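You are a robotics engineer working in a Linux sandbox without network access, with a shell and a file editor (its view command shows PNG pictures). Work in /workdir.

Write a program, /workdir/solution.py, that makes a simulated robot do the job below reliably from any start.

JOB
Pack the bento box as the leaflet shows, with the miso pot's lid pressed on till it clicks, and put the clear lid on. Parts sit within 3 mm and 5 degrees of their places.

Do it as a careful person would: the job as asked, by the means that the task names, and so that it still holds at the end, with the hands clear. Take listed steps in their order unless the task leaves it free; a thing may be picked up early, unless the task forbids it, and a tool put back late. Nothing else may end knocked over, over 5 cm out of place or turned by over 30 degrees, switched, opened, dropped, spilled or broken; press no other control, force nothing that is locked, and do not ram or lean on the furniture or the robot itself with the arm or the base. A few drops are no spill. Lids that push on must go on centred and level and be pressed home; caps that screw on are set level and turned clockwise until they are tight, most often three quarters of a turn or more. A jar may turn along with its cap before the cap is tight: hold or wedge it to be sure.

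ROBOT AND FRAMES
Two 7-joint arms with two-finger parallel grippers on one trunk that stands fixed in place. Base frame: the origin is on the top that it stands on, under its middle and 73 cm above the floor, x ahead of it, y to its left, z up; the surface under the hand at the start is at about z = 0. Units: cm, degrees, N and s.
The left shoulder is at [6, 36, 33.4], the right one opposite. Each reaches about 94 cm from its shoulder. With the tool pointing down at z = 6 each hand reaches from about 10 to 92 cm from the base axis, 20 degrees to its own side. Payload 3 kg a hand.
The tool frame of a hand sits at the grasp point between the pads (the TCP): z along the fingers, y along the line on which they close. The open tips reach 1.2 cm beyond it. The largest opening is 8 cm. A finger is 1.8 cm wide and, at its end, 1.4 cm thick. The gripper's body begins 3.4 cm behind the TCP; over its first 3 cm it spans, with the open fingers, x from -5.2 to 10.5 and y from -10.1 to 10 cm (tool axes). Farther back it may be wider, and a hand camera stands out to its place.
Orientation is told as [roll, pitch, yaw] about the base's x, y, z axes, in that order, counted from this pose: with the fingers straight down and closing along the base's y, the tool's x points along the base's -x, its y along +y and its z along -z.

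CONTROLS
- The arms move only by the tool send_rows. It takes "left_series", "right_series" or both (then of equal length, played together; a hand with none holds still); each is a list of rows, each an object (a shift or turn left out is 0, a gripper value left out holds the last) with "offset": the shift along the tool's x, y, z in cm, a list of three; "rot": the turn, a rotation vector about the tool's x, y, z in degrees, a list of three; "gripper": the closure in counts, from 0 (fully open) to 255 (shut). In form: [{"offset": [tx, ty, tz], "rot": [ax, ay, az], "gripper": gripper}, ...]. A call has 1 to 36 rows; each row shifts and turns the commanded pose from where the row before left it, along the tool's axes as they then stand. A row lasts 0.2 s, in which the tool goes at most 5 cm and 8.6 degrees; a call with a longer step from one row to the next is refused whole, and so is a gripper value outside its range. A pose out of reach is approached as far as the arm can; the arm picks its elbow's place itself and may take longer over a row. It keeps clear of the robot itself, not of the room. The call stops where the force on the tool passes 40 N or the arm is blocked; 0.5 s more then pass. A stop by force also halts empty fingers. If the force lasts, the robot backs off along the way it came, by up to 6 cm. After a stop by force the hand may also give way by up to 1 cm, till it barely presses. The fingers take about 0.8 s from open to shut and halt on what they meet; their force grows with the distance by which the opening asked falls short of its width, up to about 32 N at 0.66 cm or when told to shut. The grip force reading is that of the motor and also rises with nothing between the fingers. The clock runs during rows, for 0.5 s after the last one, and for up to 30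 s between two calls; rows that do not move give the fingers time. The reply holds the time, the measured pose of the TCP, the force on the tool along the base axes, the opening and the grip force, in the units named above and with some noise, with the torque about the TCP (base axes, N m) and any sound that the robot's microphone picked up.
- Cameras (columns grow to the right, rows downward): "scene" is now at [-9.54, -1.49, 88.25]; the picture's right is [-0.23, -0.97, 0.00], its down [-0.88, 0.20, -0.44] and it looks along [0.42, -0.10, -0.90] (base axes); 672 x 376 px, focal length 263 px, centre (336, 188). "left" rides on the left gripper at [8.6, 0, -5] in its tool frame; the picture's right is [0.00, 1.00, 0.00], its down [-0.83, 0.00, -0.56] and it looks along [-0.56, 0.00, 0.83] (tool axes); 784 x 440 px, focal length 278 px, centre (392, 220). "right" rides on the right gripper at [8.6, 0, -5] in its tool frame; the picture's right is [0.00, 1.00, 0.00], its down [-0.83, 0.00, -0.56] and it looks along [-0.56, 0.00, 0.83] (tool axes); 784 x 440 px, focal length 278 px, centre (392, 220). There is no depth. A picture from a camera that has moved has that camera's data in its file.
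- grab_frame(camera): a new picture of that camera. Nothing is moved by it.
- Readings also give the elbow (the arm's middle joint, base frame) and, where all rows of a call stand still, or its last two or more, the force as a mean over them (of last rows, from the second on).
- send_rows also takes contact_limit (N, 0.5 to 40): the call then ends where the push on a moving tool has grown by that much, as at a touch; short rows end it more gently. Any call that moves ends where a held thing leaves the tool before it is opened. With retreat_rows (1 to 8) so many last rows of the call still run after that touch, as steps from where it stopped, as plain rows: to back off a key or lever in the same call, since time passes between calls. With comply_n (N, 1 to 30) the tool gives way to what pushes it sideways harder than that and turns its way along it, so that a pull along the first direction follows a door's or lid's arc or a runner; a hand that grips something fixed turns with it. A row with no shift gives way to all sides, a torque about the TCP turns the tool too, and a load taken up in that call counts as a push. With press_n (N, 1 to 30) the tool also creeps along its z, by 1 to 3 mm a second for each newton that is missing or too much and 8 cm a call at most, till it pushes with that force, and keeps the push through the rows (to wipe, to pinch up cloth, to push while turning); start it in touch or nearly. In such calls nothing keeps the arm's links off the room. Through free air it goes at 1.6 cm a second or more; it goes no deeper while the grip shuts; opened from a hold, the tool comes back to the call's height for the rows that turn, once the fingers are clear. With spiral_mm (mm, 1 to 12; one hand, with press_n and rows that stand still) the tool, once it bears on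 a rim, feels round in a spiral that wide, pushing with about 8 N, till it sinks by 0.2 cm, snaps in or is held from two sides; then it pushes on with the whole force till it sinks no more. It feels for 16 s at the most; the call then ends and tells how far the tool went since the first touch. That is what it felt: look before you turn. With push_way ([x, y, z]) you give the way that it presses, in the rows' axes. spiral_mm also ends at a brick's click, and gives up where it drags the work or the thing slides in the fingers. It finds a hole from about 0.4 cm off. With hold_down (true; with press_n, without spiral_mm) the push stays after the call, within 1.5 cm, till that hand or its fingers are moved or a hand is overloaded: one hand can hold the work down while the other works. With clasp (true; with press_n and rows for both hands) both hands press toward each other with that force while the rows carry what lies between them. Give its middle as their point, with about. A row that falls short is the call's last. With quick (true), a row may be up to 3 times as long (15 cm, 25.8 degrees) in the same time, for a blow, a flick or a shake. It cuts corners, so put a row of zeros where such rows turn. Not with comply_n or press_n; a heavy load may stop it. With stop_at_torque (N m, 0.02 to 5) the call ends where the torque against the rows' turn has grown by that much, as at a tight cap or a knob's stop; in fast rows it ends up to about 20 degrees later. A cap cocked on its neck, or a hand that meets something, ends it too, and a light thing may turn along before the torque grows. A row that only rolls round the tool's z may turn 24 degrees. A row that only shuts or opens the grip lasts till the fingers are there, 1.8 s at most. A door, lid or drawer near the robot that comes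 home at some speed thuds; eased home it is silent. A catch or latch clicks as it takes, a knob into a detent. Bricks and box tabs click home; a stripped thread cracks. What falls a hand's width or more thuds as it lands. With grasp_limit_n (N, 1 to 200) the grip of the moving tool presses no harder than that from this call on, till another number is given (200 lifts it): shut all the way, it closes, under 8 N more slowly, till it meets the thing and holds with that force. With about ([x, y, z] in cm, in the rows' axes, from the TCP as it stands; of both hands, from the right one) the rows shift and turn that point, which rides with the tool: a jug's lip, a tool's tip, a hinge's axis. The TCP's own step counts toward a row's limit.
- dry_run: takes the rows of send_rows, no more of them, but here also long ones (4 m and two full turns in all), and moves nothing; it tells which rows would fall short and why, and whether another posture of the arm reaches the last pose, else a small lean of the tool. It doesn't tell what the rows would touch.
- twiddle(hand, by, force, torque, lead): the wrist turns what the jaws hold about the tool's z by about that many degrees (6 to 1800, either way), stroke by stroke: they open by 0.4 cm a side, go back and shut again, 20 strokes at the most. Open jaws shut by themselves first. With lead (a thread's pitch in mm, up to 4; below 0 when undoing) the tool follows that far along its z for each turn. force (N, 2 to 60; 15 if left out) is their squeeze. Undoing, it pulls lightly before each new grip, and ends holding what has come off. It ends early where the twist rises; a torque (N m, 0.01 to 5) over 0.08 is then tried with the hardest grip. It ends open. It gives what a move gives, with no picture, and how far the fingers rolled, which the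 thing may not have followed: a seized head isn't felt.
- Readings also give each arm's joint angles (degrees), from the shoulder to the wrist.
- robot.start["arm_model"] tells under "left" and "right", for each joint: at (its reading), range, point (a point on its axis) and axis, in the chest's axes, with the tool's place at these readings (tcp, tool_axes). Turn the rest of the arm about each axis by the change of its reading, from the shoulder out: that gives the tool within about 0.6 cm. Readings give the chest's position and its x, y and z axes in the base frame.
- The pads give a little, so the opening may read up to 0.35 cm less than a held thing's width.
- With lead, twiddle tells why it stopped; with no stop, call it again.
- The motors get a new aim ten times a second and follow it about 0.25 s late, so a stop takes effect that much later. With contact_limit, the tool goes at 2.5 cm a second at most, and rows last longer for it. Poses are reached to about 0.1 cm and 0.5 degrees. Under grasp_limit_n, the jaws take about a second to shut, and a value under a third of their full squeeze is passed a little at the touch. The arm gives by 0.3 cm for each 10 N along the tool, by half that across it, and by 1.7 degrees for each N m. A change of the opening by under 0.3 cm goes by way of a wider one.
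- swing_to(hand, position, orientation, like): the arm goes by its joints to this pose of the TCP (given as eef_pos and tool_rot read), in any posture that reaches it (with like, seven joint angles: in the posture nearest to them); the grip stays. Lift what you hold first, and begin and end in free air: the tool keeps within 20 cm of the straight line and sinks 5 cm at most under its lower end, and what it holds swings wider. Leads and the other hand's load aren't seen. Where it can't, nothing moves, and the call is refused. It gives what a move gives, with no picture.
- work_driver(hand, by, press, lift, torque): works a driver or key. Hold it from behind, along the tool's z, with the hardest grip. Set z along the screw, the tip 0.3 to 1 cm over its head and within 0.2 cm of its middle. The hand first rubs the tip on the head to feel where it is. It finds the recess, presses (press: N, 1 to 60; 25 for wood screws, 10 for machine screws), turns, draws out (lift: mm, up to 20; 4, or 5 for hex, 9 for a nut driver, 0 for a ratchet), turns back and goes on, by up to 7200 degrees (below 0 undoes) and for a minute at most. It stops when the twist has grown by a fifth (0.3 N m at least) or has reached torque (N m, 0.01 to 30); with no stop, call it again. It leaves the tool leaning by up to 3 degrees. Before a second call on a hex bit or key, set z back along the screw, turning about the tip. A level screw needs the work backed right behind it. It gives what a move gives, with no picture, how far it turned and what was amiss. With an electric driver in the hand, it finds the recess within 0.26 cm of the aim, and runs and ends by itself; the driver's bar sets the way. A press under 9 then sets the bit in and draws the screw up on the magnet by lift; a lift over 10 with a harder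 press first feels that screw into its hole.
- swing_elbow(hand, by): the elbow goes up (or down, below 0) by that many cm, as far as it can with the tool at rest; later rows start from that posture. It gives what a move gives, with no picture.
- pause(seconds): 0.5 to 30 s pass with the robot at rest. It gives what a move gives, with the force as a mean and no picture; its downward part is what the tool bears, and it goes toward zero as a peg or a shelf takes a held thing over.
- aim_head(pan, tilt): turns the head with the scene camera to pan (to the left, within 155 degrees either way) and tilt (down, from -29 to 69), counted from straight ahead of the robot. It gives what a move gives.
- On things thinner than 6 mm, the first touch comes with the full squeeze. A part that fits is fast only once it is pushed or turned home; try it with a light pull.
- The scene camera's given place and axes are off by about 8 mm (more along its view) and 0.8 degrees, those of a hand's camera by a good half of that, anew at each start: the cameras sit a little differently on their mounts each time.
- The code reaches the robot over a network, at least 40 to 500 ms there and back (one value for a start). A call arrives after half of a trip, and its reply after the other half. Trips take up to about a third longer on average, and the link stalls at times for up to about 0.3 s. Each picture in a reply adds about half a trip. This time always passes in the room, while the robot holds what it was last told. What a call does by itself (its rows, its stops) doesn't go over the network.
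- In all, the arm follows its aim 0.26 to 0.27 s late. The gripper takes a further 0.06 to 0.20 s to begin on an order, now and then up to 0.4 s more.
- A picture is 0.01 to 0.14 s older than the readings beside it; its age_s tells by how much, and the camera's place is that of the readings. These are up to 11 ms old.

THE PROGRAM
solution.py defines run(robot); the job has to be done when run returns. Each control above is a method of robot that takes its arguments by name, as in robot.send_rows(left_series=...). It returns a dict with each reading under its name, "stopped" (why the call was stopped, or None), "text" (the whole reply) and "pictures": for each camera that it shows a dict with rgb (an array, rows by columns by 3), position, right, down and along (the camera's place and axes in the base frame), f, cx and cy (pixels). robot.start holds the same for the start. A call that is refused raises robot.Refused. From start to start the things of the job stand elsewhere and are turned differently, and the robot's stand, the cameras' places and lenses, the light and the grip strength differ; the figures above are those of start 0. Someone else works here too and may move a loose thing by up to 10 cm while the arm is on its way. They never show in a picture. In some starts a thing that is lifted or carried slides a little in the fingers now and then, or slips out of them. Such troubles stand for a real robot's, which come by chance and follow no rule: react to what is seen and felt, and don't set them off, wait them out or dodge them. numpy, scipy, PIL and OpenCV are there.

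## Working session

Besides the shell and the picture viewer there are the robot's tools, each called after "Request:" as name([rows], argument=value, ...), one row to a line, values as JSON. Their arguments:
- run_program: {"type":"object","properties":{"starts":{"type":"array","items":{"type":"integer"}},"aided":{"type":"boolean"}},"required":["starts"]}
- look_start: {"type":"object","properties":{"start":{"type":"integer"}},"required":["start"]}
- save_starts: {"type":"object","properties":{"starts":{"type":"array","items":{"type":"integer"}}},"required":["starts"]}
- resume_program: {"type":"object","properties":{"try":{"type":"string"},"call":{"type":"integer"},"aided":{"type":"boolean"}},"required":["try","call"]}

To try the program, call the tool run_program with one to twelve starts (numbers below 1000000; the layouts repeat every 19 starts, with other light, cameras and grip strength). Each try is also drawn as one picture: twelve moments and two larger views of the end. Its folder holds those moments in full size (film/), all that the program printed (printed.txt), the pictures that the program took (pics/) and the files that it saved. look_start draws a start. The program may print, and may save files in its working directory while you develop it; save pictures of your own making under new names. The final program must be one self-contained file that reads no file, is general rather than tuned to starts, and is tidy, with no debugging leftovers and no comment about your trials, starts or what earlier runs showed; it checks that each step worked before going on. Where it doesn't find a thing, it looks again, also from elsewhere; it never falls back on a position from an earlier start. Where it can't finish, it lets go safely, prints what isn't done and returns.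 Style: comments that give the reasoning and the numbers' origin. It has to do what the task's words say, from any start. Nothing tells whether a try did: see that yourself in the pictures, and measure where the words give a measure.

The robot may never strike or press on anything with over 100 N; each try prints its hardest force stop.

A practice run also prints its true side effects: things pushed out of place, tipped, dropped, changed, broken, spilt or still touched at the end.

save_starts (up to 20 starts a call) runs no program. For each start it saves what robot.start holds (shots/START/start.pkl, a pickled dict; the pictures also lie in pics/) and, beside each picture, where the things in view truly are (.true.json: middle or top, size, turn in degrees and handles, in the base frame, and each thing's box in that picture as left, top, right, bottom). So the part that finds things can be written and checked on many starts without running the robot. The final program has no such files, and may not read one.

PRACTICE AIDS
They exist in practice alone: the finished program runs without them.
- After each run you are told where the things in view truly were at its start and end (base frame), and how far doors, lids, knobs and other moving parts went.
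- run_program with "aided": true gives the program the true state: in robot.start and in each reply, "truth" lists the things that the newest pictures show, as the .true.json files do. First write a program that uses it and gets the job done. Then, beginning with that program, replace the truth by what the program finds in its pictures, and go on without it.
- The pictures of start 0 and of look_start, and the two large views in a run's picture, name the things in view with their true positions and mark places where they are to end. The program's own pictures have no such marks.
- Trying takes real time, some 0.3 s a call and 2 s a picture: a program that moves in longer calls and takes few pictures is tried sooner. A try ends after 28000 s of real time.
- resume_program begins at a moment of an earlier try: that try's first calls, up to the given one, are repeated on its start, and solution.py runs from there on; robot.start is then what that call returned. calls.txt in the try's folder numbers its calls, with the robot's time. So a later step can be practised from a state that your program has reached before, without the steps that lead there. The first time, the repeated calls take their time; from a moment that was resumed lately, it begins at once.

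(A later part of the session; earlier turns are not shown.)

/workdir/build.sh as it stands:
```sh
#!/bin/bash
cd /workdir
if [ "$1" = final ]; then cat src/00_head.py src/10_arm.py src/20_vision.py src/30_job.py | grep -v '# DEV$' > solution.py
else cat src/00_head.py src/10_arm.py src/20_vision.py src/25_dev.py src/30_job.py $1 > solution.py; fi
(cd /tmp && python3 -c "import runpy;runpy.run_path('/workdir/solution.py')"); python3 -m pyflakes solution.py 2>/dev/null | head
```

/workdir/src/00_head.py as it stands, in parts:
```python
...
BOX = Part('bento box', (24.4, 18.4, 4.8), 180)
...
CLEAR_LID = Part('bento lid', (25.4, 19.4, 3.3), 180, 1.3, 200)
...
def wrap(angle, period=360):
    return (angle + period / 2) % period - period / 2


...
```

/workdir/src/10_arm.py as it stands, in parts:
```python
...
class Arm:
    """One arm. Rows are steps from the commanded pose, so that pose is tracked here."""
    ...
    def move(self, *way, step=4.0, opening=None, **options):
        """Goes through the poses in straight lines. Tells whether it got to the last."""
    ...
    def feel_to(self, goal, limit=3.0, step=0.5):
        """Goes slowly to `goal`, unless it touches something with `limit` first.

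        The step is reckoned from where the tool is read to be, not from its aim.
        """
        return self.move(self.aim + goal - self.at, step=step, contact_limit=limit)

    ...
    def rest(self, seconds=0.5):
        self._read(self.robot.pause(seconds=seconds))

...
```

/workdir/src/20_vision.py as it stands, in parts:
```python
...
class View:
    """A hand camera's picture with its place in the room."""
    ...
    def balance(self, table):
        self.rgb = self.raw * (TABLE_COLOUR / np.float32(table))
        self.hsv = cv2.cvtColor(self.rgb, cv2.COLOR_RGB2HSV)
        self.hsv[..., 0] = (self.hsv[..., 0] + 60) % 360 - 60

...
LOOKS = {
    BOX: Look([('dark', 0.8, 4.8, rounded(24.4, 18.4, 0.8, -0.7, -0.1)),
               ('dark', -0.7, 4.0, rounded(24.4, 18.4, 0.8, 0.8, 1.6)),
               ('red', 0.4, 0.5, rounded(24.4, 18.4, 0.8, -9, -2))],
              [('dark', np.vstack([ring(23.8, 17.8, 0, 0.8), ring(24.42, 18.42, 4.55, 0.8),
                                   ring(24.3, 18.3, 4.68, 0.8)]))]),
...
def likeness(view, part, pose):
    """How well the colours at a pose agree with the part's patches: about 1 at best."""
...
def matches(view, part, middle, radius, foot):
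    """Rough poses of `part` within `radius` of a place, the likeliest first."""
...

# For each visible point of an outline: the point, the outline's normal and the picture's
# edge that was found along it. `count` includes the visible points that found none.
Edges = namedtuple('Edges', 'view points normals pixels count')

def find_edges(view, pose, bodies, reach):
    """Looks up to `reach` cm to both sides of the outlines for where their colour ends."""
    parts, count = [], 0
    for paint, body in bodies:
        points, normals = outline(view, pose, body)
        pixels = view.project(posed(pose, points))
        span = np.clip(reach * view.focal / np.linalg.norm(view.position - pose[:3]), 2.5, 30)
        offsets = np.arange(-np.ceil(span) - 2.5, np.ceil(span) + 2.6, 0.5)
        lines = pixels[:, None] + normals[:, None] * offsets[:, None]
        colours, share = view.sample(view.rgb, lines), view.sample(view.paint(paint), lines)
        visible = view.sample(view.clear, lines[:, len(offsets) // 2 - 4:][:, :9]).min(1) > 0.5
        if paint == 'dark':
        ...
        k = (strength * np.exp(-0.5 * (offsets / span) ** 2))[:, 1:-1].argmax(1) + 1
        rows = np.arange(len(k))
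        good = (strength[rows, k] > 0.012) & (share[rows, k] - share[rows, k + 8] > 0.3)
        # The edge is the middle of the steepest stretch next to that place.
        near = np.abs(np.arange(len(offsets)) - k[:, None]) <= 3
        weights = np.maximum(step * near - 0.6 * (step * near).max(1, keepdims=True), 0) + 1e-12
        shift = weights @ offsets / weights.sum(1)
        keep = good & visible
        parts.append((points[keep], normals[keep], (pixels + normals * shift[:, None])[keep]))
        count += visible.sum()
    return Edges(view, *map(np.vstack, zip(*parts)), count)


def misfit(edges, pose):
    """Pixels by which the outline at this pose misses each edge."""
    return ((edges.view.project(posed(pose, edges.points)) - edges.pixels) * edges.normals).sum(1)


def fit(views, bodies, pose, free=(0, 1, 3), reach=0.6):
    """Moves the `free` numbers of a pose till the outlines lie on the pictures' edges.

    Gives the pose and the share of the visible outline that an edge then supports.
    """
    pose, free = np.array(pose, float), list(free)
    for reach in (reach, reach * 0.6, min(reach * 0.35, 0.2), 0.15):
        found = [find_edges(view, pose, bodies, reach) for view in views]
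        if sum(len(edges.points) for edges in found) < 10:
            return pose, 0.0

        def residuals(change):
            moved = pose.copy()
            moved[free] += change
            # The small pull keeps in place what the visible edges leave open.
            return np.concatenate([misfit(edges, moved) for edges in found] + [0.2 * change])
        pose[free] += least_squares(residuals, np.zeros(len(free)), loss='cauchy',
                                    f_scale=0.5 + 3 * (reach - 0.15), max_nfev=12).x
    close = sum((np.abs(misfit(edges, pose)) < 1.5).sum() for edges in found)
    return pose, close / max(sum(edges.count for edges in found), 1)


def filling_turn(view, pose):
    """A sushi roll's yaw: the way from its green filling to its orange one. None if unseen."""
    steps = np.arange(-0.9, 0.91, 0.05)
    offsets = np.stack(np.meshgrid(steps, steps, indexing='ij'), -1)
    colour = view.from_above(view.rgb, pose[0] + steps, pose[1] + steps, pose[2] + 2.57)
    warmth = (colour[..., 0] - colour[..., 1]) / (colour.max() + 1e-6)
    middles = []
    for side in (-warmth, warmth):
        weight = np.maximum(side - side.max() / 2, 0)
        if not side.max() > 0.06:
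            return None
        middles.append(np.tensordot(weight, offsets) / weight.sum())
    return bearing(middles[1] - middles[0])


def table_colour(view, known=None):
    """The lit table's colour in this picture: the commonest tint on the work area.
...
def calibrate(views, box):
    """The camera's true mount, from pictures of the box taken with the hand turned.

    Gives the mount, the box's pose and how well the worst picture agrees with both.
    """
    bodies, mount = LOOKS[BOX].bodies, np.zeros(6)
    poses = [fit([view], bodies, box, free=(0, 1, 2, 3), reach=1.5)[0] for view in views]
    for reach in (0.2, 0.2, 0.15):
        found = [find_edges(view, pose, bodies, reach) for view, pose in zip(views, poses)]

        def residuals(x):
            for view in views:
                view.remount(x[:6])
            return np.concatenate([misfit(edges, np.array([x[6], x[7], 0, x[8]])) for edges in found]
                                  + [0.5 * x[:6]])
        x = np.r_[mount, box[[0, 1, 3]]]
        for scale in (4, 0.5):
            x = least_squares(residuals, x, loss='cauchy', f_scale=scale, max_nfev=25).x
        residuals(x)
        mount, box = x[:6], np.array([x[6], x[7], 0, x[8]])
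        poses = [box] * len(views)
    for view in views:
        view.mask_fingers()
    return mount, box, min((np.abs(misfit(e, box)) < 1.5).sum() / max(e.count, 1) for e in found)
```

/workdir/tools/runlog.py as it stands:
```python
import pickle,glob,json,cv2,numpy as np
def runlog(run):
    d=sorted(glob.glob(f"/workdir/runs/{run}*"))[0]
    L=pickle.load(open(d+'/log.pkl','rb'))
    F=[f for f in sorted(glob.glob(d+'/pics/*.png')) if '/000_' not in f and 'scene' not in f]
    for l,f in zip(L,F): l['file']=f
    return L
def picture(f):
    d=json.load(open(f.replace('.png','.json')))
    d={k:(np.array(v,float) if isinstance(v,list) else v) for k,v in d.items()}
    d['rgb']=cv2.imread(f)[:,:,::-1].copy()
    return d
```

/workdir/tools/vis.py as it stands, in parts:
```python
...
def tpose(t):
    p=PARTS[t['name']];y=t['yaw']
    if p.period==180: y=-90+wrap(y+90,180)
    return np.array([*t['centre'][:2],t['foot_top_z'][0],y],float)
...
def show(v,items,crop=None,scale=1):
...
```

```bash
cd /workdir && sed -n 130,320p runs/015_start1/notes.txt | grep -v '\[pic' | sed 's/stops so far: 2, the hardest at 47 N//; s/(right hand): the force on the tool changed by as much as was asked; the commanded pose now l\?/TOUCH/' | cut -c1-170
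```

```text
   shut [ 0.07 -0.08 -0.04 -0.39 -0.3 ] 4.77
   carried True 4.77 slide [ 0.14  0.01 -0.03  0.5 ] tilt 0
   box at carry [-0.04 -0.08  0.    2.25] 0.64 err [-0.47  3.56  0.   -0.43]
   box [0.36 0.34 0.   1.75] 0.69 err [-0.47  4.68  0.    0.07]
   <152>  | stopped in row 5 TOUCH
   down False [ 0.09  0.02  3.93  0.23 -0.1 ]  | stopped in row 5 TOUCH
   box [ 0.39 -4.8   0.   -0.15] 0.85 err [-0.08 -0.12  0.   -0.07]
   see omelette slice [ 24.02  -0.43   0.5  -85.07] 0.00 err [  1.52  -6.53   0.5  -43.07]
RESULT omelette slice False [-0. -0.  0. -0.] true [-6.54 -1.03 -0.5  43.  ] tilt 0 top 2.4
BRING omelette slice [ 25.38  22.74   0.8  -88.69] right [25.38 22.74  3.65 91.31  0.  ] 6.20 put [24.41 -5.02  3.35 94.93  0.  ] True 6.30
   see omelette slice [ 25.38  22.72   0.8  -87.86] 0.77 err [-0.12 -0.18  0.    0.14]
   shut [-0.01 -0.02 -0.01  0.26  0.  ] 4.76
   carried True 4.76 slide [ 0.19 -0.01 -0.04  0.3 ] tilt 1
   box at carry [ 0.55  0.61  0.   -3.48] 0.42 err [-0.33  9.99  0.   -0.55]
   box [ 0.81 -9.58  0.   -3.35] 0.80 err [-0.08 -0.19  0.   -0.43]
   <171>  | stopped in row 6 TOUCH
   down False [ 0.11  0.02  3.4   0.03 -0.1 ]  | stopped in row 6 TOUCH
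   box [ 0.01  0.01  0.   -0.06] 0.97 err [-0.07 -0.18  0.   -0.49]
   see omelette slice [ 25.44 -14.3    0.5  -88.49] -0.00 err [ 2.44 -0.3   0.   -4.49] tilt 90
RESULT omelette slice False [ 0.  0.  0. -0.] true [-0.25 -2.47  0.    4.  ] tilt 90 top 5.3
calibrated left [-0.1  -0.    0.54  0.11 -0.1  -0.5 ] [ 30.15 -17.82   0.   -88.36] 0.76
BRING orange side cup [ 47.23  -0.2    0.   -90.  ] left [47.23 -0.2   2.7   0.    0.  ] 6.15 put [ 34.76 -26.46   3.2  -88.49   0.  ] True 49.80
   see orange side cup [ 47.27  -0.17   0.   -90.  ] 0.92 err [-0.03 -0.17  0.    0.  ]
   shut [ 0.05  0.02  0.   -0.1   0.  ] 4.65
   carried True 4.65 slide [ 0.04  0.   -0.02  0.  ] tilt 0
   box at carry [-0.   -0.02  0.   -0.16] 0.80 err [ 0.05 -0.15  0.   -0.52]
   down True [ 0.06 -0.02 -0.01 -0.11  0.  ] 
   box [ 0.13 -0.02  0.    0.1 ] 0.88 err [-0.02 -0.05  0.   -0.26]
   see orange side cup [  34.97  -26.63    0.5  -178.39] 0.54 err [ 0.07 -0.13  0.    0.  ]
RESULT orange side cup True [  0.22  -0.08   0.   -90.12] true [ 0.16 -0.21  0.    0.  ] tilt 0 top 2.6
BRING green side cup [ 45.92   9.94   0.   -90.  ] right [45.92  9.94  2.7  90.    0.  ] 6.15 put [ 34.88 -21.01   3.2   91.74   0.  ] True -13.00
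   see green side cup [ 45.93   9.89   0.   -90.  ] 0.90 err [-0.07 -0.21  0.    0.  ]
   shut [-0.04  0.01 -0.1   0.   -0.3 ] 4.78
   carried True 4.78 slide [0.19 0.01 0.03 0.  ] tilt 0
   box at carry [-0.08 -0.05  0.   -0.12] 0.52 err [-0.1  -0.1   0.   -0.39]
   <218>  | stopped in row 2 TOUCH
   down False [-0.01  0.01  0.04 -0.44  0.  ]  | stopped in row 2 TOUCH
   box [ 0.22 -0.05  0.    0.06] 0.93 err [-0.1  -0.09  0.   -0.2 ]
   see green side cup [ 34.93 -20.89   0.5  -88.2 ] 0.92 err [-0.07 -0.09  0.    0.  ]
RESULT green side cup True [-0.17 -0.17  0.    0.  ] true [-0.15 -0.21  0.    0.  ] tilt 0 top 2.6
BRING meatball [ 25.15  29.47   0.8  -90.  ] right [ 25.15  29.47   3.15 120.     0.  ] 4.50 put [ 35.27 -26.45   3.25  91.8    0.  ] True 17.30
   see meatball [ 25.13  29.42   0.8  -90.  ] 0.45 err [-0.07 -0.18  0.    0.  ]
   shut [-0.07  0.    0.06 -0.1   0.  ] 2.97
   carried True 2.97 slide [ 0.14 -0.05  0.02  0.  ] tilt 1
   box at carry [-0.17  0.02  0.    0.42] 0.65 err [-0.26 -0.07  0.    0.22]
   down True [-0.03  0.06  0.01 -0.1   0.2 ] 
   box [-0.03 -0.01  0.   -0.01] 0.88 err [-0.13 -0.11  0.   -0.21]
   see meatball [  35.13  -26.94    0.9  -118.21] 0.19 err [ 0.03 -0.84  0.4   0.  ] tilt 10
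RESULT meatball False [ -0.  -0.  -0. -30.] true [-0.25 -0.29 -0.4   0.  ] tilt 10 top 4.1
BRING cherry tomato [ 17.88  29.13   0.8  -90.  ] right [ 18.17  28.84   2.88 135.   -31.  ] 4.30 put [ 33.29  16.21   2.88 135.   -31.  ] False 18.00
   see cherry tomato [ 17.67  29.32   0.8  -90.  ] 0.42 err [-0.23  0.02  0.    0.  ]
   shut [0.03 0.04 0.01 0.1  0.  ] 2.75
   carried True 2.75 slide [-0.12 -0.    0.04  0.  ] tilt 0
   down True [ 0.04 -0.03  0.07 -0.3  -0.1 ] 
BRING cherry tomato [ 33.   16.5   0.8 -90. ] right [33.   16.5   3.05 90.    0.  ] 4.30 put [ 35.07 -21.06   3.15  91.79   0.  ] True 54.00
   see cherry tomato [ 33.1   16.21   0.8  -90.  ] 0.96 err [-0.1  -0.19 -0.    0.  ]
   shut [-0.08  0.17 -0.06 -0.1  -0.4 ] 2.83
   carried True 2.79 slide [ 0.2   0.02 -0.03  0.  ] tilt 2
   box at carry [ 0.05  0.    0.   -0.04] 0.51 err [-0.08 -0.1   0.   -0.25]
   <269>  | stopped in row 3 TOUCH
   down False [-0.03  0.06 -0.09  0.21  0.  ]  | stopped in row 3 TOUCH
   box [0.02 0.03 0.   0.02] 0.93 err [-0.11 -0.08  0.   -0.19]
   see cherry tomato [ 35.01 -20.99   0.9  -88.19] 0.93 err [-0.09 -0.09 -0.    0.  ]
RESULT cherry tomato True [-0.05 -0.09 -0.   -0.  ] true [-0.04 -0.11  0.    0.  ] tilt 0 top 3.5
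BRING sushi roll [ 18.3   15.94   0.8  -88.97] right [18.3  15.94  3.   91.03  0.  ] 4.50 put [30.    7.5   2.2  91.81  0.  ] False 34.00
   see sushi roll [ 18.33  15.96   0.8  -86.5 ] 0.89 err [-0.07 -0.14  0.    1.5 ]
   shut [ 0.01  0.02  0.06 -0.2   0.  ] 3.07
   carried True 3.07 slide [ 0.22 -0.01  0.03 -1.6 ] tilt 0
   down True [-0.13  0.02  0.   -0.11  0.  ] 
BRING sushi roll [ 30.     7.5    0.   -88.19] left [ 30.     7.5    2.2  -88.19   0.  ] 4.50 put [ 26.07 -20.42   2.7  -88.19   0.  ] True -7.10
   see sushi roll [ 29.93   7.61   0.   -90.81] 1.00 err [ 0.03 -0.09  0.   -0.81]
   shut [ 0.01 -0.1   0.08  0.21 -0.1 ] 3.08
   carried True 3.08 slide [-0.08 -0.03 -0.03  1.51] tilt 1
   box at carry [0.07 1.9  0.   1.62] 0.80 err [-0.14  4.12  0.    0.43]
   box [0.13 0.3  0.   1.53] 0.76 err [-0.07  2.52  0.    0.34]
   <305>  | stopped in row 3 (left hand): the force on the tool changed by as much as was asked; the commanded pose now li
   down False [-0.36  0.07  5.57 -0.15  0.3 ]  | stopped in row 3 (left hand): the force on the tool changed by as much as was asked; the commanded pose now li
   box [-0.01  0.26  0.    0.  ] 0.72 err [-0.19  2.88  0.    0.34]
   see sushi roll [ 26.16 -20.08   0.5  -86.66] 0.00 err [ 0.06  0.02  0.2  68.34] tilt 90
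RESULT sushi roll False [0. 0. 0. 0.] true [ -2.75  -0.19  -0.2  -68.  ] tilt 90 top 3.8
BRING sushi roll [ 18.12  22.44   0.8  -86.81] right [18.12 22.44  3.   93.19  0.  ] 4.50 put [33.   16.5   3.   93.34  0.  ] False 23.70
   see sushi roll [ 18.09  22.44   0.8  -88.41] 0.87 err [-0.11 -0.16  0.   -0.41]
   shut [-0.01  0.05 -0.04  0.41  0.  ] 3.08
   carried True 3.08 slide [ 0.19 -0.03  0.05  0.81] tilt 0
   down True [ 0.    0.02 -0.05 -0.15 -0.2 ] 
BRING sushi roll [ 33.    16.5    0.8  -86.66] left [ 33.    16.5    3.   -86.66   0.  ] 4.50 put [ 26.47 -23.57   2.7  -86.66   0.  ] True -34.20
   see sushi roll [ 33.02  16.65   0.8  -86.96] 0.83 err [ 0.02 -0.05 -0.   -0.96]
   shut [-0.11  0.   -0.06  0.06 -0.1 ] 3.06
   carried True 3.06 slide [-0.02 -0.02 -0.08  0.66] tilt 1
   box at carry [-0.37  5.19  0.    0.9 ] 0.83 err [-0.86 11.46  0.    0.25]
   box [-0.01  0.17  0.    0.86] 0.61 err [-0.49  6.44  0.    0.21]
   <342>  | stopped in row 3 (left hand): the force on the tool changed by as much as was asked; the commanded pose now li
   down False [-0.01 -0.13  5.35 -0.07 -0.1 ]  | stopped in row 3 (left hand): the force on the tool changed by as much as was asked; the commanded pose now li
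   box [ 0.54 -6.71  0.    0.08] 0.63 err [ 0.05 -0.07  0.    0.28]
   see sushi roll [ 27.11 -30.19   0.5  -85.72] 0.00 err [ 2.31 -6.79  0.5  67.28] tilt 90
RESULT sushi roll False [-0.  0.  0.  0.] true [ -6.84  -1.76  -0.5  -67.  ] tilt 90 top 4.1
BRING miso pot [ 46.83  -9.62   0.   -90.  ] left [46.83 -9.62  2.2  -0.    0.  ] 4.20 put [ 27.38 -33.78   2.7  -85.72   0.  ] True 12.30
   see miso pot [ 46.98  -9.61   0.   -90.  ] 0.89 err [ 0.08 -0.11  0.    0.  ]
   shut [-0.04  0.08  0.08  0.2  -0.4 ] 2.73
   carried True 2.73 slide [-0.06  0.04  0.02  0.  ] tilt 0
   box at carry [-0.01  0.04  0.    0.35] 0.96 err [ 0.04 -0.03  0.    0.63]
   down True [-0.06 -0.03 -0.03 -0.18 -0.1 ] 
   box [0.01 0.01 0.   0.02] 0.77 err [ 0.06 -0.06  0.    0.3 ]
   see miso pot [  27.39  -33.87    0.5  -175.7 ] 0.82 err [ 0.09 -0.17  0.    0.  ]
RESULT miso pot True [  0.1   -0.01   0.   -90.  ] true [0.01 0.02 0.   0.  ] tilt 0 top 3.1
BRING pot lid [ 47.92 -15.74   0.   -90.  ] left [ 47.92 -15.74   1.5    0.     0.  ] 4.50 put [ 27.39 -33.77   3.8  -85.7    0.  ] True 0.90
   see pot lid [ 48.1  -15.73   0.   -90.  ] 0.98
   shut [ 0.07 -0.06  0.03 -0.2   0.1 ] 3.01
   carried True 3.01
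   box at carry [-0.    0.    0.    0.13] 0.97 err [ 0.05 -0.06  0.    0.43]
   see miso pot [  27.4   -33.84    0.5  -175.7 ] 0.79 err [ 0.1  -0.14  0.    0.  ]
   above [ 0.03 -0.02  0.36 -0.2   0.  ]
   probe 0 [ 0.04 -0.03 -0.05 -0.2   0.  ] [ 0.02 -0.16 -0.07] [-0.02 -0.03 -0.02] 3.01  stops so far: 2, the hardest at 47 N
   probe -0.20 [-0.    0.   -0.29 -0.2   0.  ] [ 0.31 -0.12 -0.02] [-0.01 -0.04 -0.02] 3.01  stops so far: 2, the hardest at 47 N
   probe -0.40 [ 0.02 -0.03 -0.5  -0.2   0.  ] [0.16 0.22 0.72] [0.01 0.   0.04] 3.01  stops so far: 2, the hardest at 47 N
   probe -0.60 [ 0.03 -0.07 -0.51 -0.2  -0.1 ] [-0.18  0.14  3.54] [ 0.   -0.02  0.01] 3.01  stops so far: 2, the hardest at 47 N
   probe -0.80 [ 0.03 -0.13 -0.51 -0.2  -0.1 ] [-0.25  0.49  5.42] [ 0.02 -0.01 -0.01] 3.01  stops so far: 2, the hardest at 47 N
   probe -1.00 [ 0.07 -0.17 -0.53 -0.2  -0.2 ] [-0.52  0.61  8.93] [ 0.01  0.   -0.01] 3.01  stops so far: 2, the hardest at 47 N
   <394> heard: snap | 
   probe -1.20 [ 0.1  -0.2  -0.63 -0.2  -0.2 ] [-0.44  0.82 10.38] [0.04 0.   0.01] 3.01 heard: snap |  stops so far: 2, the hardest at 47 N
   probe -1.40 [ 0.09 -0.27 -1.11 -0.2  -0.1 ] [ 0.13  0.15 14.07] [-0.01  0.   -0.01] 3.02  stops so far: 2, the hardest at 47 N

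   <402>  | stopped in row 13 (left hand): the force on the tool changed by as much as was asked; the commanded pose now l
   pressed False 3.64  | stopped in row 13 (left hand): the force on the tool changed by as much as was asked; the commanded pose now l
   pressed False 3.59 
   box [-0.01 -0.02  0.    0.01] 0.77 err [ 0.05 -0.08  0.    0.32]
   see pot lid [  27.41  -33.97    2.3  -175.68] 1.00
RESULT pot lid True [  0.18   0.01   0.   -90.  ] true
```

```bash
cd /workdir && sed -n 28,50p runs/015_start1/calls.txt | cut -c1-200; cat > /tmp/a.py <<'E'
exec(open('/workdir/tools/vis.py').read())
L=runlog('015_start1')
a=cv2.imread(L[13]['file'])[::-1,::-1];b=cv2.imread(L[3]['file'])[::-1,::-1]
g=lambda im:(255*(im/255.)**0.6).astype(np.uint8)
cv2.imwrite('/tmp/a.png',np.vstack([cv2.resize(g(a),None,fx=1.5,fy=1.5,interpolation=cv2.INTER_CUBIC),cv2.resize(g(b)[120:340,196:588],None,fx=3,fy=3,interpolation=cv2.INTER_CUBIC)]))
E
python3 /tmp/a.py
```

```text
28 66.3 s send_rows
29 67.5 s send_rows
30 67.9 s grab_frame
31 72.5 s send_rows
32 72.8 s grab_frame
33 74.4 s send_rows
34 75.4 s send_rows
35 76.5 s send_rows
36 77.5 s send_rows
37 78.8 s pause
38 79.1 s grab_frame
39 80.7 s send_rows
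40 82.0 s pause
41 83.3 s send_rows
42 84.6 s pause
43 85.8 s send_rows
44 87.1 s pause
45 88.4 s send_rows
46 89.7 s pause
47 91.1 s send_rows
48 92.4 s pause
49 94.0 s send_rows
50 95.5 s send_rows
```

View /tmp/a.png

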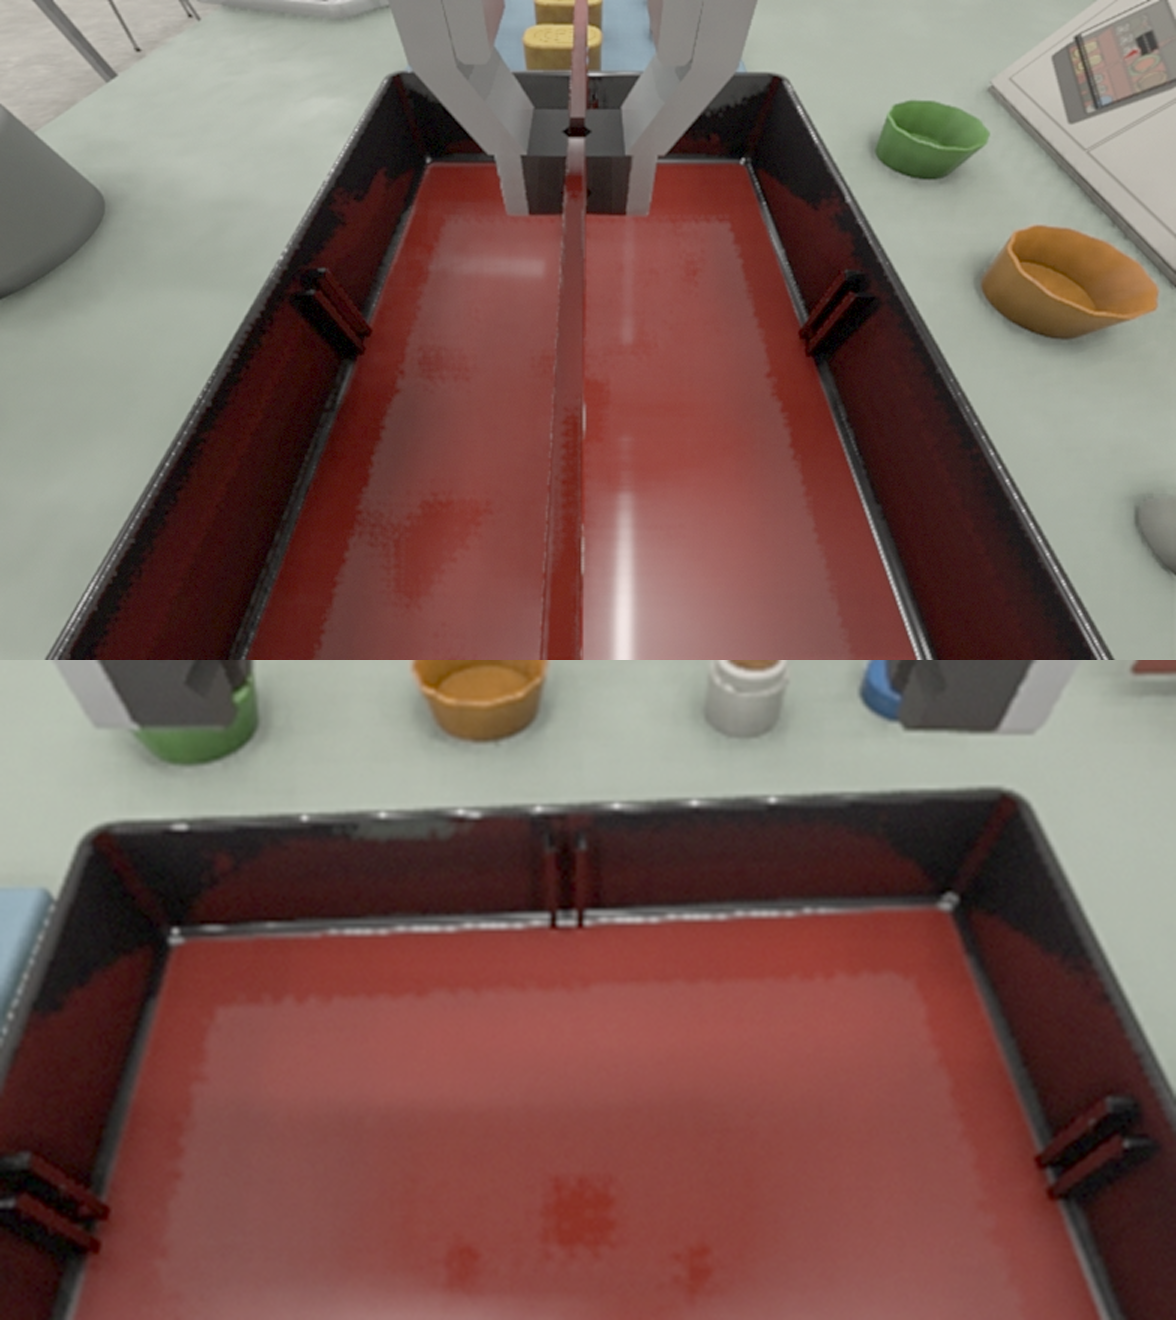

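```bash
cd /workdir && cat > /tmp/exp.py <<'E'
def run(robot):
    a=Arm(robot,'right')
    goal=np.array([28.42,-3.93,8.7,93.45,0])
    a.feel_to(goal)
    out=[]
    for gain,opt in ((1,dict(contact_limit=3)),(0.6,dict(contact_limit=3)),(1,{}),(0,{})):
        s=''
        for k in range(7):
            a.move(a.aim+gain*(goal-a.at),step=0.5,**opt);s+=' (%.2f %.2f %.2f|%.1f)'%tuple((a.at-goal)[:4])
        print(gain,opt,s)
        goal=goal+[0.5,0.4,0.3,0,0];a.feel_to(goal)
    s=''
    for k in range(5):
        a.rest();s+=' (%.2f %.2f %.2f|%.1f)'%tuple((a.at-goal)[:4])
    print('rest',s)
    s=''
    for k in range(10):
        a.move(a.aim+[0,0.04,0,0,0],step=.5);s+=' (%.2f %.2f %.2f|%.1f)'%tuple((a.at-goal)[:4])
    print('steps y',s)
    for lim in (2,1.5,1.0):
        print(lim,[a.feel_to(a.at+[0,0,d,0,0],lim,0.3) for d in (3,-3,3,-3)])
E
./build.sh /tmp/exp.py
```

```text
(no output)
```

Request:
resume_program(try="015_start1", call=32)

```text
start 1: the program ran to its end; ended at 157 s after 60 calls; force stops 0; side effects: none; picture: runs/016_start1/film.png
truly, at the start (base frame, cm): bento box middle [28.5, -3.8, 2.4], turned -86.0 degrees; long divider middle [48.8, -35.5, 2.9], turned -87.0 degrees; short divider middle [45.2, -35.7, 2.9], turned -87.0 degrees; rice roll middle [33.4, 29.7, 2.3], turned -88.0 degrees; rice roll middle [33.7, 23.2, 2.3], turned -88.0 degrees; rice roll middle [33.9, 16.7, 2.3], turned -88.0 degrees; omelette slice middle [25.5, 22.9, 2.0], turned -88.0 degrees; omelette slice middle [25.7, 16.4, 2.0], turned -88.0 degrees; sushi roll middle [18.2, 22.6, 2.1], turned -88.0 degrees; sushi roll middle [18.4, 16.1, 2.1], turned -88.0 degrees; cherry tomato middle [17.9, 29.3, 2.1], turned -88.0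 degrees; meatball middle [25.2, 29.6, 2.2], turned -88.0 degrees; green side cup middle [46.0, 10.1, 1.0], turned -107.0 degrees; orange side cup middle [47.3, 0.0, 1.0], turned -81.0 degrees; miso pot middle [46.9, -9.5, 1.3], turned -103.0 degrees; bento lid middle [27.6, -35.9, 1.7], turned -97.0 degrees
truly, at the end (base frame, cm): bento box middle [28.5, -3.8, 2.4], turned -86.0 degrees; long divider middle [30.5, -2.9, 4.6], turned -87.0 degrees; short divider middle [45.1, -35.7, 2.9], turned -87.0 degrees; rice roll middle [33.4, 29.7, 2.3], turned -88.0 degrees; rice roll middle [33.7, 23.2, 2.3], turned -88.0 degrees; rice roll middle [33.9, 16.7, 2.3], turned -88.0 degrees; omelette slice middle [25.5, 22.9, 2.0], turned -88.0 degrees; omelette slice middle [25.7, 16.4, 2.0], turned -88.0 degrees; sushi roll middle [18.2, 22.6, 2.1], turned -88.0 degrees; sushi roll middle [18.4, 16.1, 2.1], turned -88.0 degrees; cherry tomato middle [17.9, 29.3, 2.1], turned -88.0 degrees; meatball middle [25.2, 29.6, 2.2], turned -88.0 degrees; green side cup middle [46.0, 10.1, 1.0], turned -107.0 degrees; orange side cup middle [47.3, 0.0, 1.0], turned -81.0 degrees; miso pot middle [46.9, -9.5, 1.3], turned -103.0 degrees; bento lid middle [27.6, -35.9, 1.7], turned -97.0 degrees
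1 {'contact_limit': 3}  (-0.02 0.03 0.01|-0.0) (0.08 0.01 0.02|-0.1) (-0.03 0.03 -0.01|-0.1) (-0.02 0.03 -0.01|-0.1) (-0.05 -0.06 -0.02|-0.1) (0.09 0.01 -0.03|-0.1) (-0.03 0.02 0.04|0.4)
0.6 {'contact_limit': 3}  (0.05 0.00 0.05|-0.0) (0.02 0.03 -0.05|-0.0) (0.02 0.02 -0.05|-0.0) (0.00 -0.05 -0.04|-0.0) (-0.01 -0.03 0.05|-0.0) (-0.01 -0.04 0.05|-0.0) (-0.01 -0.04 0.05|-0.0)
1 {}  (0.10 0.00 -0.06|-0.1) (-0.02 0.04 0.03|-0.1) (-0.05 -0.06 -0.01|-0.1) (0.07 0.02 -0.01|0.4) (-0.01 0.06 -0.01|-0.1) (-0.04 -0.04 0.07|-0.1) (-0.04 -0.06 -0.04|-0.1)
0 {}  (0.04 0.02 -0.02|-0.1) (0.04 0.02 -0.03|-0.1) (0.04 0.02 -0.03|-0.1) (0.05 0.02 -0.03|-0.1) (0.04 0.02 -0.03|-0.1) (0.04 0.02 -0.03|-0.1) (0.04 0.02 -0.03|-0.1)
rest  (-0.12 -0.03 -0.02|-0.1) (-0.12 -0.03 -0.02|-0.1) (-0.12 -0.03 -0.02|-0.1) (-0.12 -0.03 -0.02|-0.1) (-0.12 -0.03 -0.02|-0.1)
steps y  (0.00 -0.04 -0.03|-0.1) (0.01 0.07 -0.05|-0.1) (0.02 0.15 0.06|-0.1) (0.02 0.15 0.06|-0.1) (-0.06 0.29 0.04|-0.1) (-0.05 0.28 0.04|-0.1) (-0.05 0.28 0.04|-0.1) (-0.04 0.38 -0.00|-0.1) (-0.04 0.38 0.01|-0.1) (-0.01 0.48 0.01|-0.1)
2 [True, True, True, True]
1.5 [True, True, False, False]
1.0 [True, True, True, False]
```

```bash
cd /workdir && cp -r src src_v1 && python3 - <<'E'
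import re
def sub(f,a,b,n=1):
    s=open(f).read();assert s.count(a)>=1,(f,a);open(f,'w').write(s.replace(a,b) if n==0 else s.replace(a,b,n))
V='src/20_vision.py'
sub(V,"""# For each visible point of an outline: the point, the outline's normal and the picture's
# edge that was found along it. `count` includes the visible points that found none.
Edges = namedtuple('Edges', 'view points normals pixels count')""","""# For each visible point of an outline: the point, the outline's normal and the picture's
# edge that was found along it. `visible` also lists the points that found none.
Edges = namedtuple('Edges', 'view points normals pixels visible')""")
sub(V,"    parts, count = [], 0\n","    parts = []\n")
sub(V,"""        parts.append((points[keep], normals[keep], (pixels + normals * shift[:, None])[keep]))
        count += visible.sum()
    return Edges(view, *map(np.vstack, zip(*parts)), count)""","""        parts.append((points[keep], normals[keep], (pixels + normals * shift[:, None])[keep], points[visible]))
    return Edges(view, *map(np.vstack, zip(*parts)))""")
a=open(V).read()
i=a.index('def fit(');j=a.index('def filling_turn')
a=a[:i]+'''def support(edges, pose, part):
    """The share of the visible outline that lies on an edge of the picture.

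    A frame's long sides still fit when it has slid along them, so there
    its sides and its ends are counted apart, and the worse of them tells.
    """
    close = edges.points[np.abs(misfit(edges, pose)) < 1.5]
    if part not in (BOX, CLEAR_LID):
        return len(close) / max(len(edges.visible), 1)
    ends = [np.abs(points[:, 0]) - np.abs(points[:, 1]) > 3 for points in (close, edges.visible)]
    return min((ends[0] == end).sum() / max((ends[1] == end).sum(), 20) for end in (True, False))


def fit(view, part, pose, free=(0, 1, 3), reach=0.6):
    """Moves the `free` numbers of a pose till the outlines lie on the picture's edges.

    Gives the pose and its support.
    """
    pose, free = np.array(pose, float), list(free)
    for reach in (reach, reach * 0.6, min(reach * 0.35, 0.2), 0.15):
        edges = find_edges(view, pose, LOOKS[part].bodies, reach)
        if len(edges.points) < 10:
            return pose, 0.0

        def residuals(change):
            moved = pose.copy()
            moved[free] += change
            # The small pull keeps in place what the visible edges leave open.
            return np.append(misfit(edges, moved), 0.2 * change)
        pose[free] += least_squares(residuals, np.zeros(len(free)), loss='cauchy',
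                                    f_scale=0.5 + 3 * (reach - 0.15), max_nfev=12).x
    return pose, support(edges, pose, part)


'''+a[j:]
open(V,'w').write(a)
sub(V,"""    bodies, mount = LOOKS[BOX].bodies, np.zeros(6)
    poses = [fit([view], bodies, box, free=(0, 1, 2, 3), reach=1.5)[0] for view in views]
    for reach in (0.2, 0.2, 0.15):
        found = [find_edges(view, pose, bodies, reach) for view, pose in zip(views, poses)]""","""    mount = np.zeros(6)
    poses = [fit(view, BOX, box, free=(0, 1, 2, 3), reach=1.5)[0] for view in views]
    for reach in (0.2, 0.2, 0.15):
        found = [find_edges(view, pose, LOOKS[BOX].bodies, reach) for view, pose in zip(views, poses)]""")
sub(V,"min((np.abs(misfit(e, box)) < 1.5).sum() / max(e.count, 1) for e in found)","min(support(edges, box, BOX) for edges in found)")
E
cat > tools/vis2.py <<'E'
exec(open('/workdir/tools/vis.py').read())
def view_of(l,mount=None):
    m=l.get('mount') if mount is None else mount
    v=View(picture(l['file']),np.zeros(6) if m is None else m,l['opening']);v.balance(table_colour(v,l.get('colour')));return v
def truth_of(l,name): return [tpose(t) for t in l['truth'] if t['name']==name]
E
cat > /tmp/a.py <<'E'
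exec(open('/workdir/tools/vis2.py').read())
for run,idx in (('015_start15',range(8)),('015_start1',[0]),('013_start10',[0,1]),('013_start13',[0,1]),('013_start17',[0,1]),('014_start3',[0])):
    L=runlog(run)
    for i in idx:
        l=L[i];l['mount']=None;v=view_of(l);t=truth_of(l,'bento box');out=''
        for p in matches(v,BOX,v.position,22,0)[:2]:
            q,s=fit(v,BOX,p,(0,1,2,3),1.0);e=q-(t[0] if t else 0);e[3]=wrap(e[3],180)
            out+=' | %s s %.2f like %.2f'%(e,s,likeness(v,BOX,q))
        print(run,i,out)
L=runlog('015_start1')
for i,l in enumerate(L):
    if l['tag'] in('bring','pack_one') and truth_of(l,'bento box'):
        v=view_of(l);q,s=fit(v,BOX,l['box'],reach=0.4);e=q-truth_of(l,'bento box')[0];print(i,l['tag'][:2],'%.1f %.2f;'%(np.hypot(*e[:2]),s),end=' ')
E
python3 /tmp/a.py
```

```text
015_start15 0  | [ 0.21  0.26  0.99 -0.68] s 0.86 like 1.02 | [ 0.45  5.14  1.04 -0.61] s 0.14 like 0.65
015_start15 1  | [ -0.96 -36.17  -0.91   3.74] s 0.48 like 0.48 | [ -0.05 -12.41   0.98  -1.07] s 0.08 like 0.30
015_start15 2  | [-0.05  0.16  1.1  -0.58] s 0.95 like 0.97 | [ 0.07  2.78  1.09 -0.64] s 0.00 like 0.76
015_start15 3  | [ 0.59  0.39  1.21 -0.52] s 0.00 like 1.07 | [ 1.15  2.83 -1.19  2.32] s 0.04 like 0.40
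015_start15 4  | [ 0.08  3.47  1.17 -0.71] s 0.00 like 0.83 | [ 2.26  2.55 -0.3  89.22] s 0.01 like 0.46
015_start15 5  | [ 2.23  0.33  0.94 -1.02] s 0.00 like 0.63 | [ 0.42 -0.63  0.    2.  ] s 0.00 like 0.70
015_start15 6  | [ 0.13 -9.87  0.9  -0.64] s 0.00 like 0.40 | [ -0.11 -15.08   0.91  -0.66] s 0.01 like 0.22
015_start15 7  | [ 0.1   0.14  1.   -0.57] s 0.99 like 0.98 | [ 0.2   1.9   0.94 -0.52] s 0.18 like 0.75
015_start1 0  | [-0.67  0.18 -0.18 -0.56] s 1.00 like 0.99 | [-0.83  3.04 -0.15 -0.5 ] s 0.00 like 0.59
013_start10 0  | [ 0.22 -0.11  0.48 -0.06] s 0.95 like 1.00 | [-0.21  2.92  0.46 -0.14] s 0.77 like 0.72
013_start10 1 
013_start13 0  | [ 0.19  0.58  0.47 -0.4 ] s 1.00 like 1.01 | [-0.26  4.66  0.63 -0.39] s 0.06 like 0.63
013_start13 1  | [  1.75 -10.81   0.54  -0.52] s 0.02 like 0.31 | [  2.27 -30.64  -1.24 -37.96] s 0.46 like 0.47
013_start17 0  | [ 0.22 -0.14 -0.13 -0.25] s 0.97 like 1.03 | [ 0.06 -4.11 -0.17 -0.2 ] s 0.41 like 0.81
013_start17 1  | [ 0.38 -0.11 -0.1  -0.1 ] s 0.86 like 0.92 | [ 0.39 -0.11 -0.09 -0.13] s 0.86 like 0.92
014_start3 0  | [-0.15 -1.17 -0.28  0.04] s 0.91 like 0.93 | [-3.21 -1.39 -0.24 -0.03] s 0.00 like 0.62
12 br 0.2 0.60; 14 pa 0.1 0.97; 20 br 0.1 0.90; 22 pa 0.2 0.92; 25 br 0.2 0.10; 26 pa 0.2 0.92; 29 br 0.1 0.36; 30 pa 0.2 0.91; 33 br 0.2 0.57; 34 pa 0.2 0.83; 37 br 3.6 0.00; 38 br 4.7 0.03; 39 pa 4.7 0.00; 42 br 10.0 0.40; 43 br 6.4 0.00; 44 pa 0.2 0.97; 52 br 0.2 0.00; 53 pa 0.1 0.87; 56 br 0.1 0.45; 57 pa 0.1 0.92; 60 br 0.3 0.51; 61 pa 0.2 0.85; 65 br 0.2 0.00; 68 br 0.1 0.43; 69 pa 0.1 0.92; 73 br 0.1 0.00; 76 br 4.1 0.00; 77 br 2.5 0.00; 78 pa 2.9 0.00; 82 br 2.9 0.00; 85 br 11.5 0.00; 86 br 6.4 0.00; 87 pa 6.5 0.01; 90 br 0.0 0.20; 91 pa 0.1 0.74; 94 br 0.1 0.20; 97 pa 0.1 0.73; 
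```

```bash
cd /workdir && cat tools/mont.py | head -20; cat > /tmp/a.py <<'E'
exec(open('/workdir/tools/vis2.py').read())
L=runlog('015_start1');ims=[]
for i in (25,29,52,65,90,94):
    l=L[i];v=view_of(l);q,s=fit(v,BOX,l['box'],reach=0.4)
    ims.append(cv2.resize(show(v,[(BOX,q)]),None,fx=.8,fy=.8,interpolation=cv2.INTER_AREA))
cv2.imwrite('/tmp/a.png',np.vstack([np.hstack(ims[k:k+2]) for k in (0,2,4)]))
E
python3 /tmp/a.py
```

```text
import sys, cv2, numpy as np
def mont(imgs, cols):
    h=max(i.shape[0] for i in imgs); w=max(i.shape[1] for i in imgs)
    rows=(len(imgs)+cols-1)//cols
    M=np.zeros((rows*h,cols*w,3),np.uint8)
    for k,i in enumerate(imgs):
        r,c=divmod(k,cols); M[r*h:r*h+i.shape[0],c*w:c*w+i.shape[1]]=i
    return M
if __name__=='__main__':
    out=sys.argv[1]; cols=int(sys.argv[2]); sc=float(sys.argv[3])
    ims=[]
    for f in sys.argv[4:]:
        i=cv2.imread(f); i=cv2.resize(i,None,fx=sc,fy=sc,interpolation=cv2.INTER_CUBIC if sc>1 else cv2.INTER_AREA)
        cv2.putText(i,f[-40:],(3,12),0,0.4,(0,255,255),1); ims.append(i)
    cv2.imwrite(out,mont(ims,cols))
```

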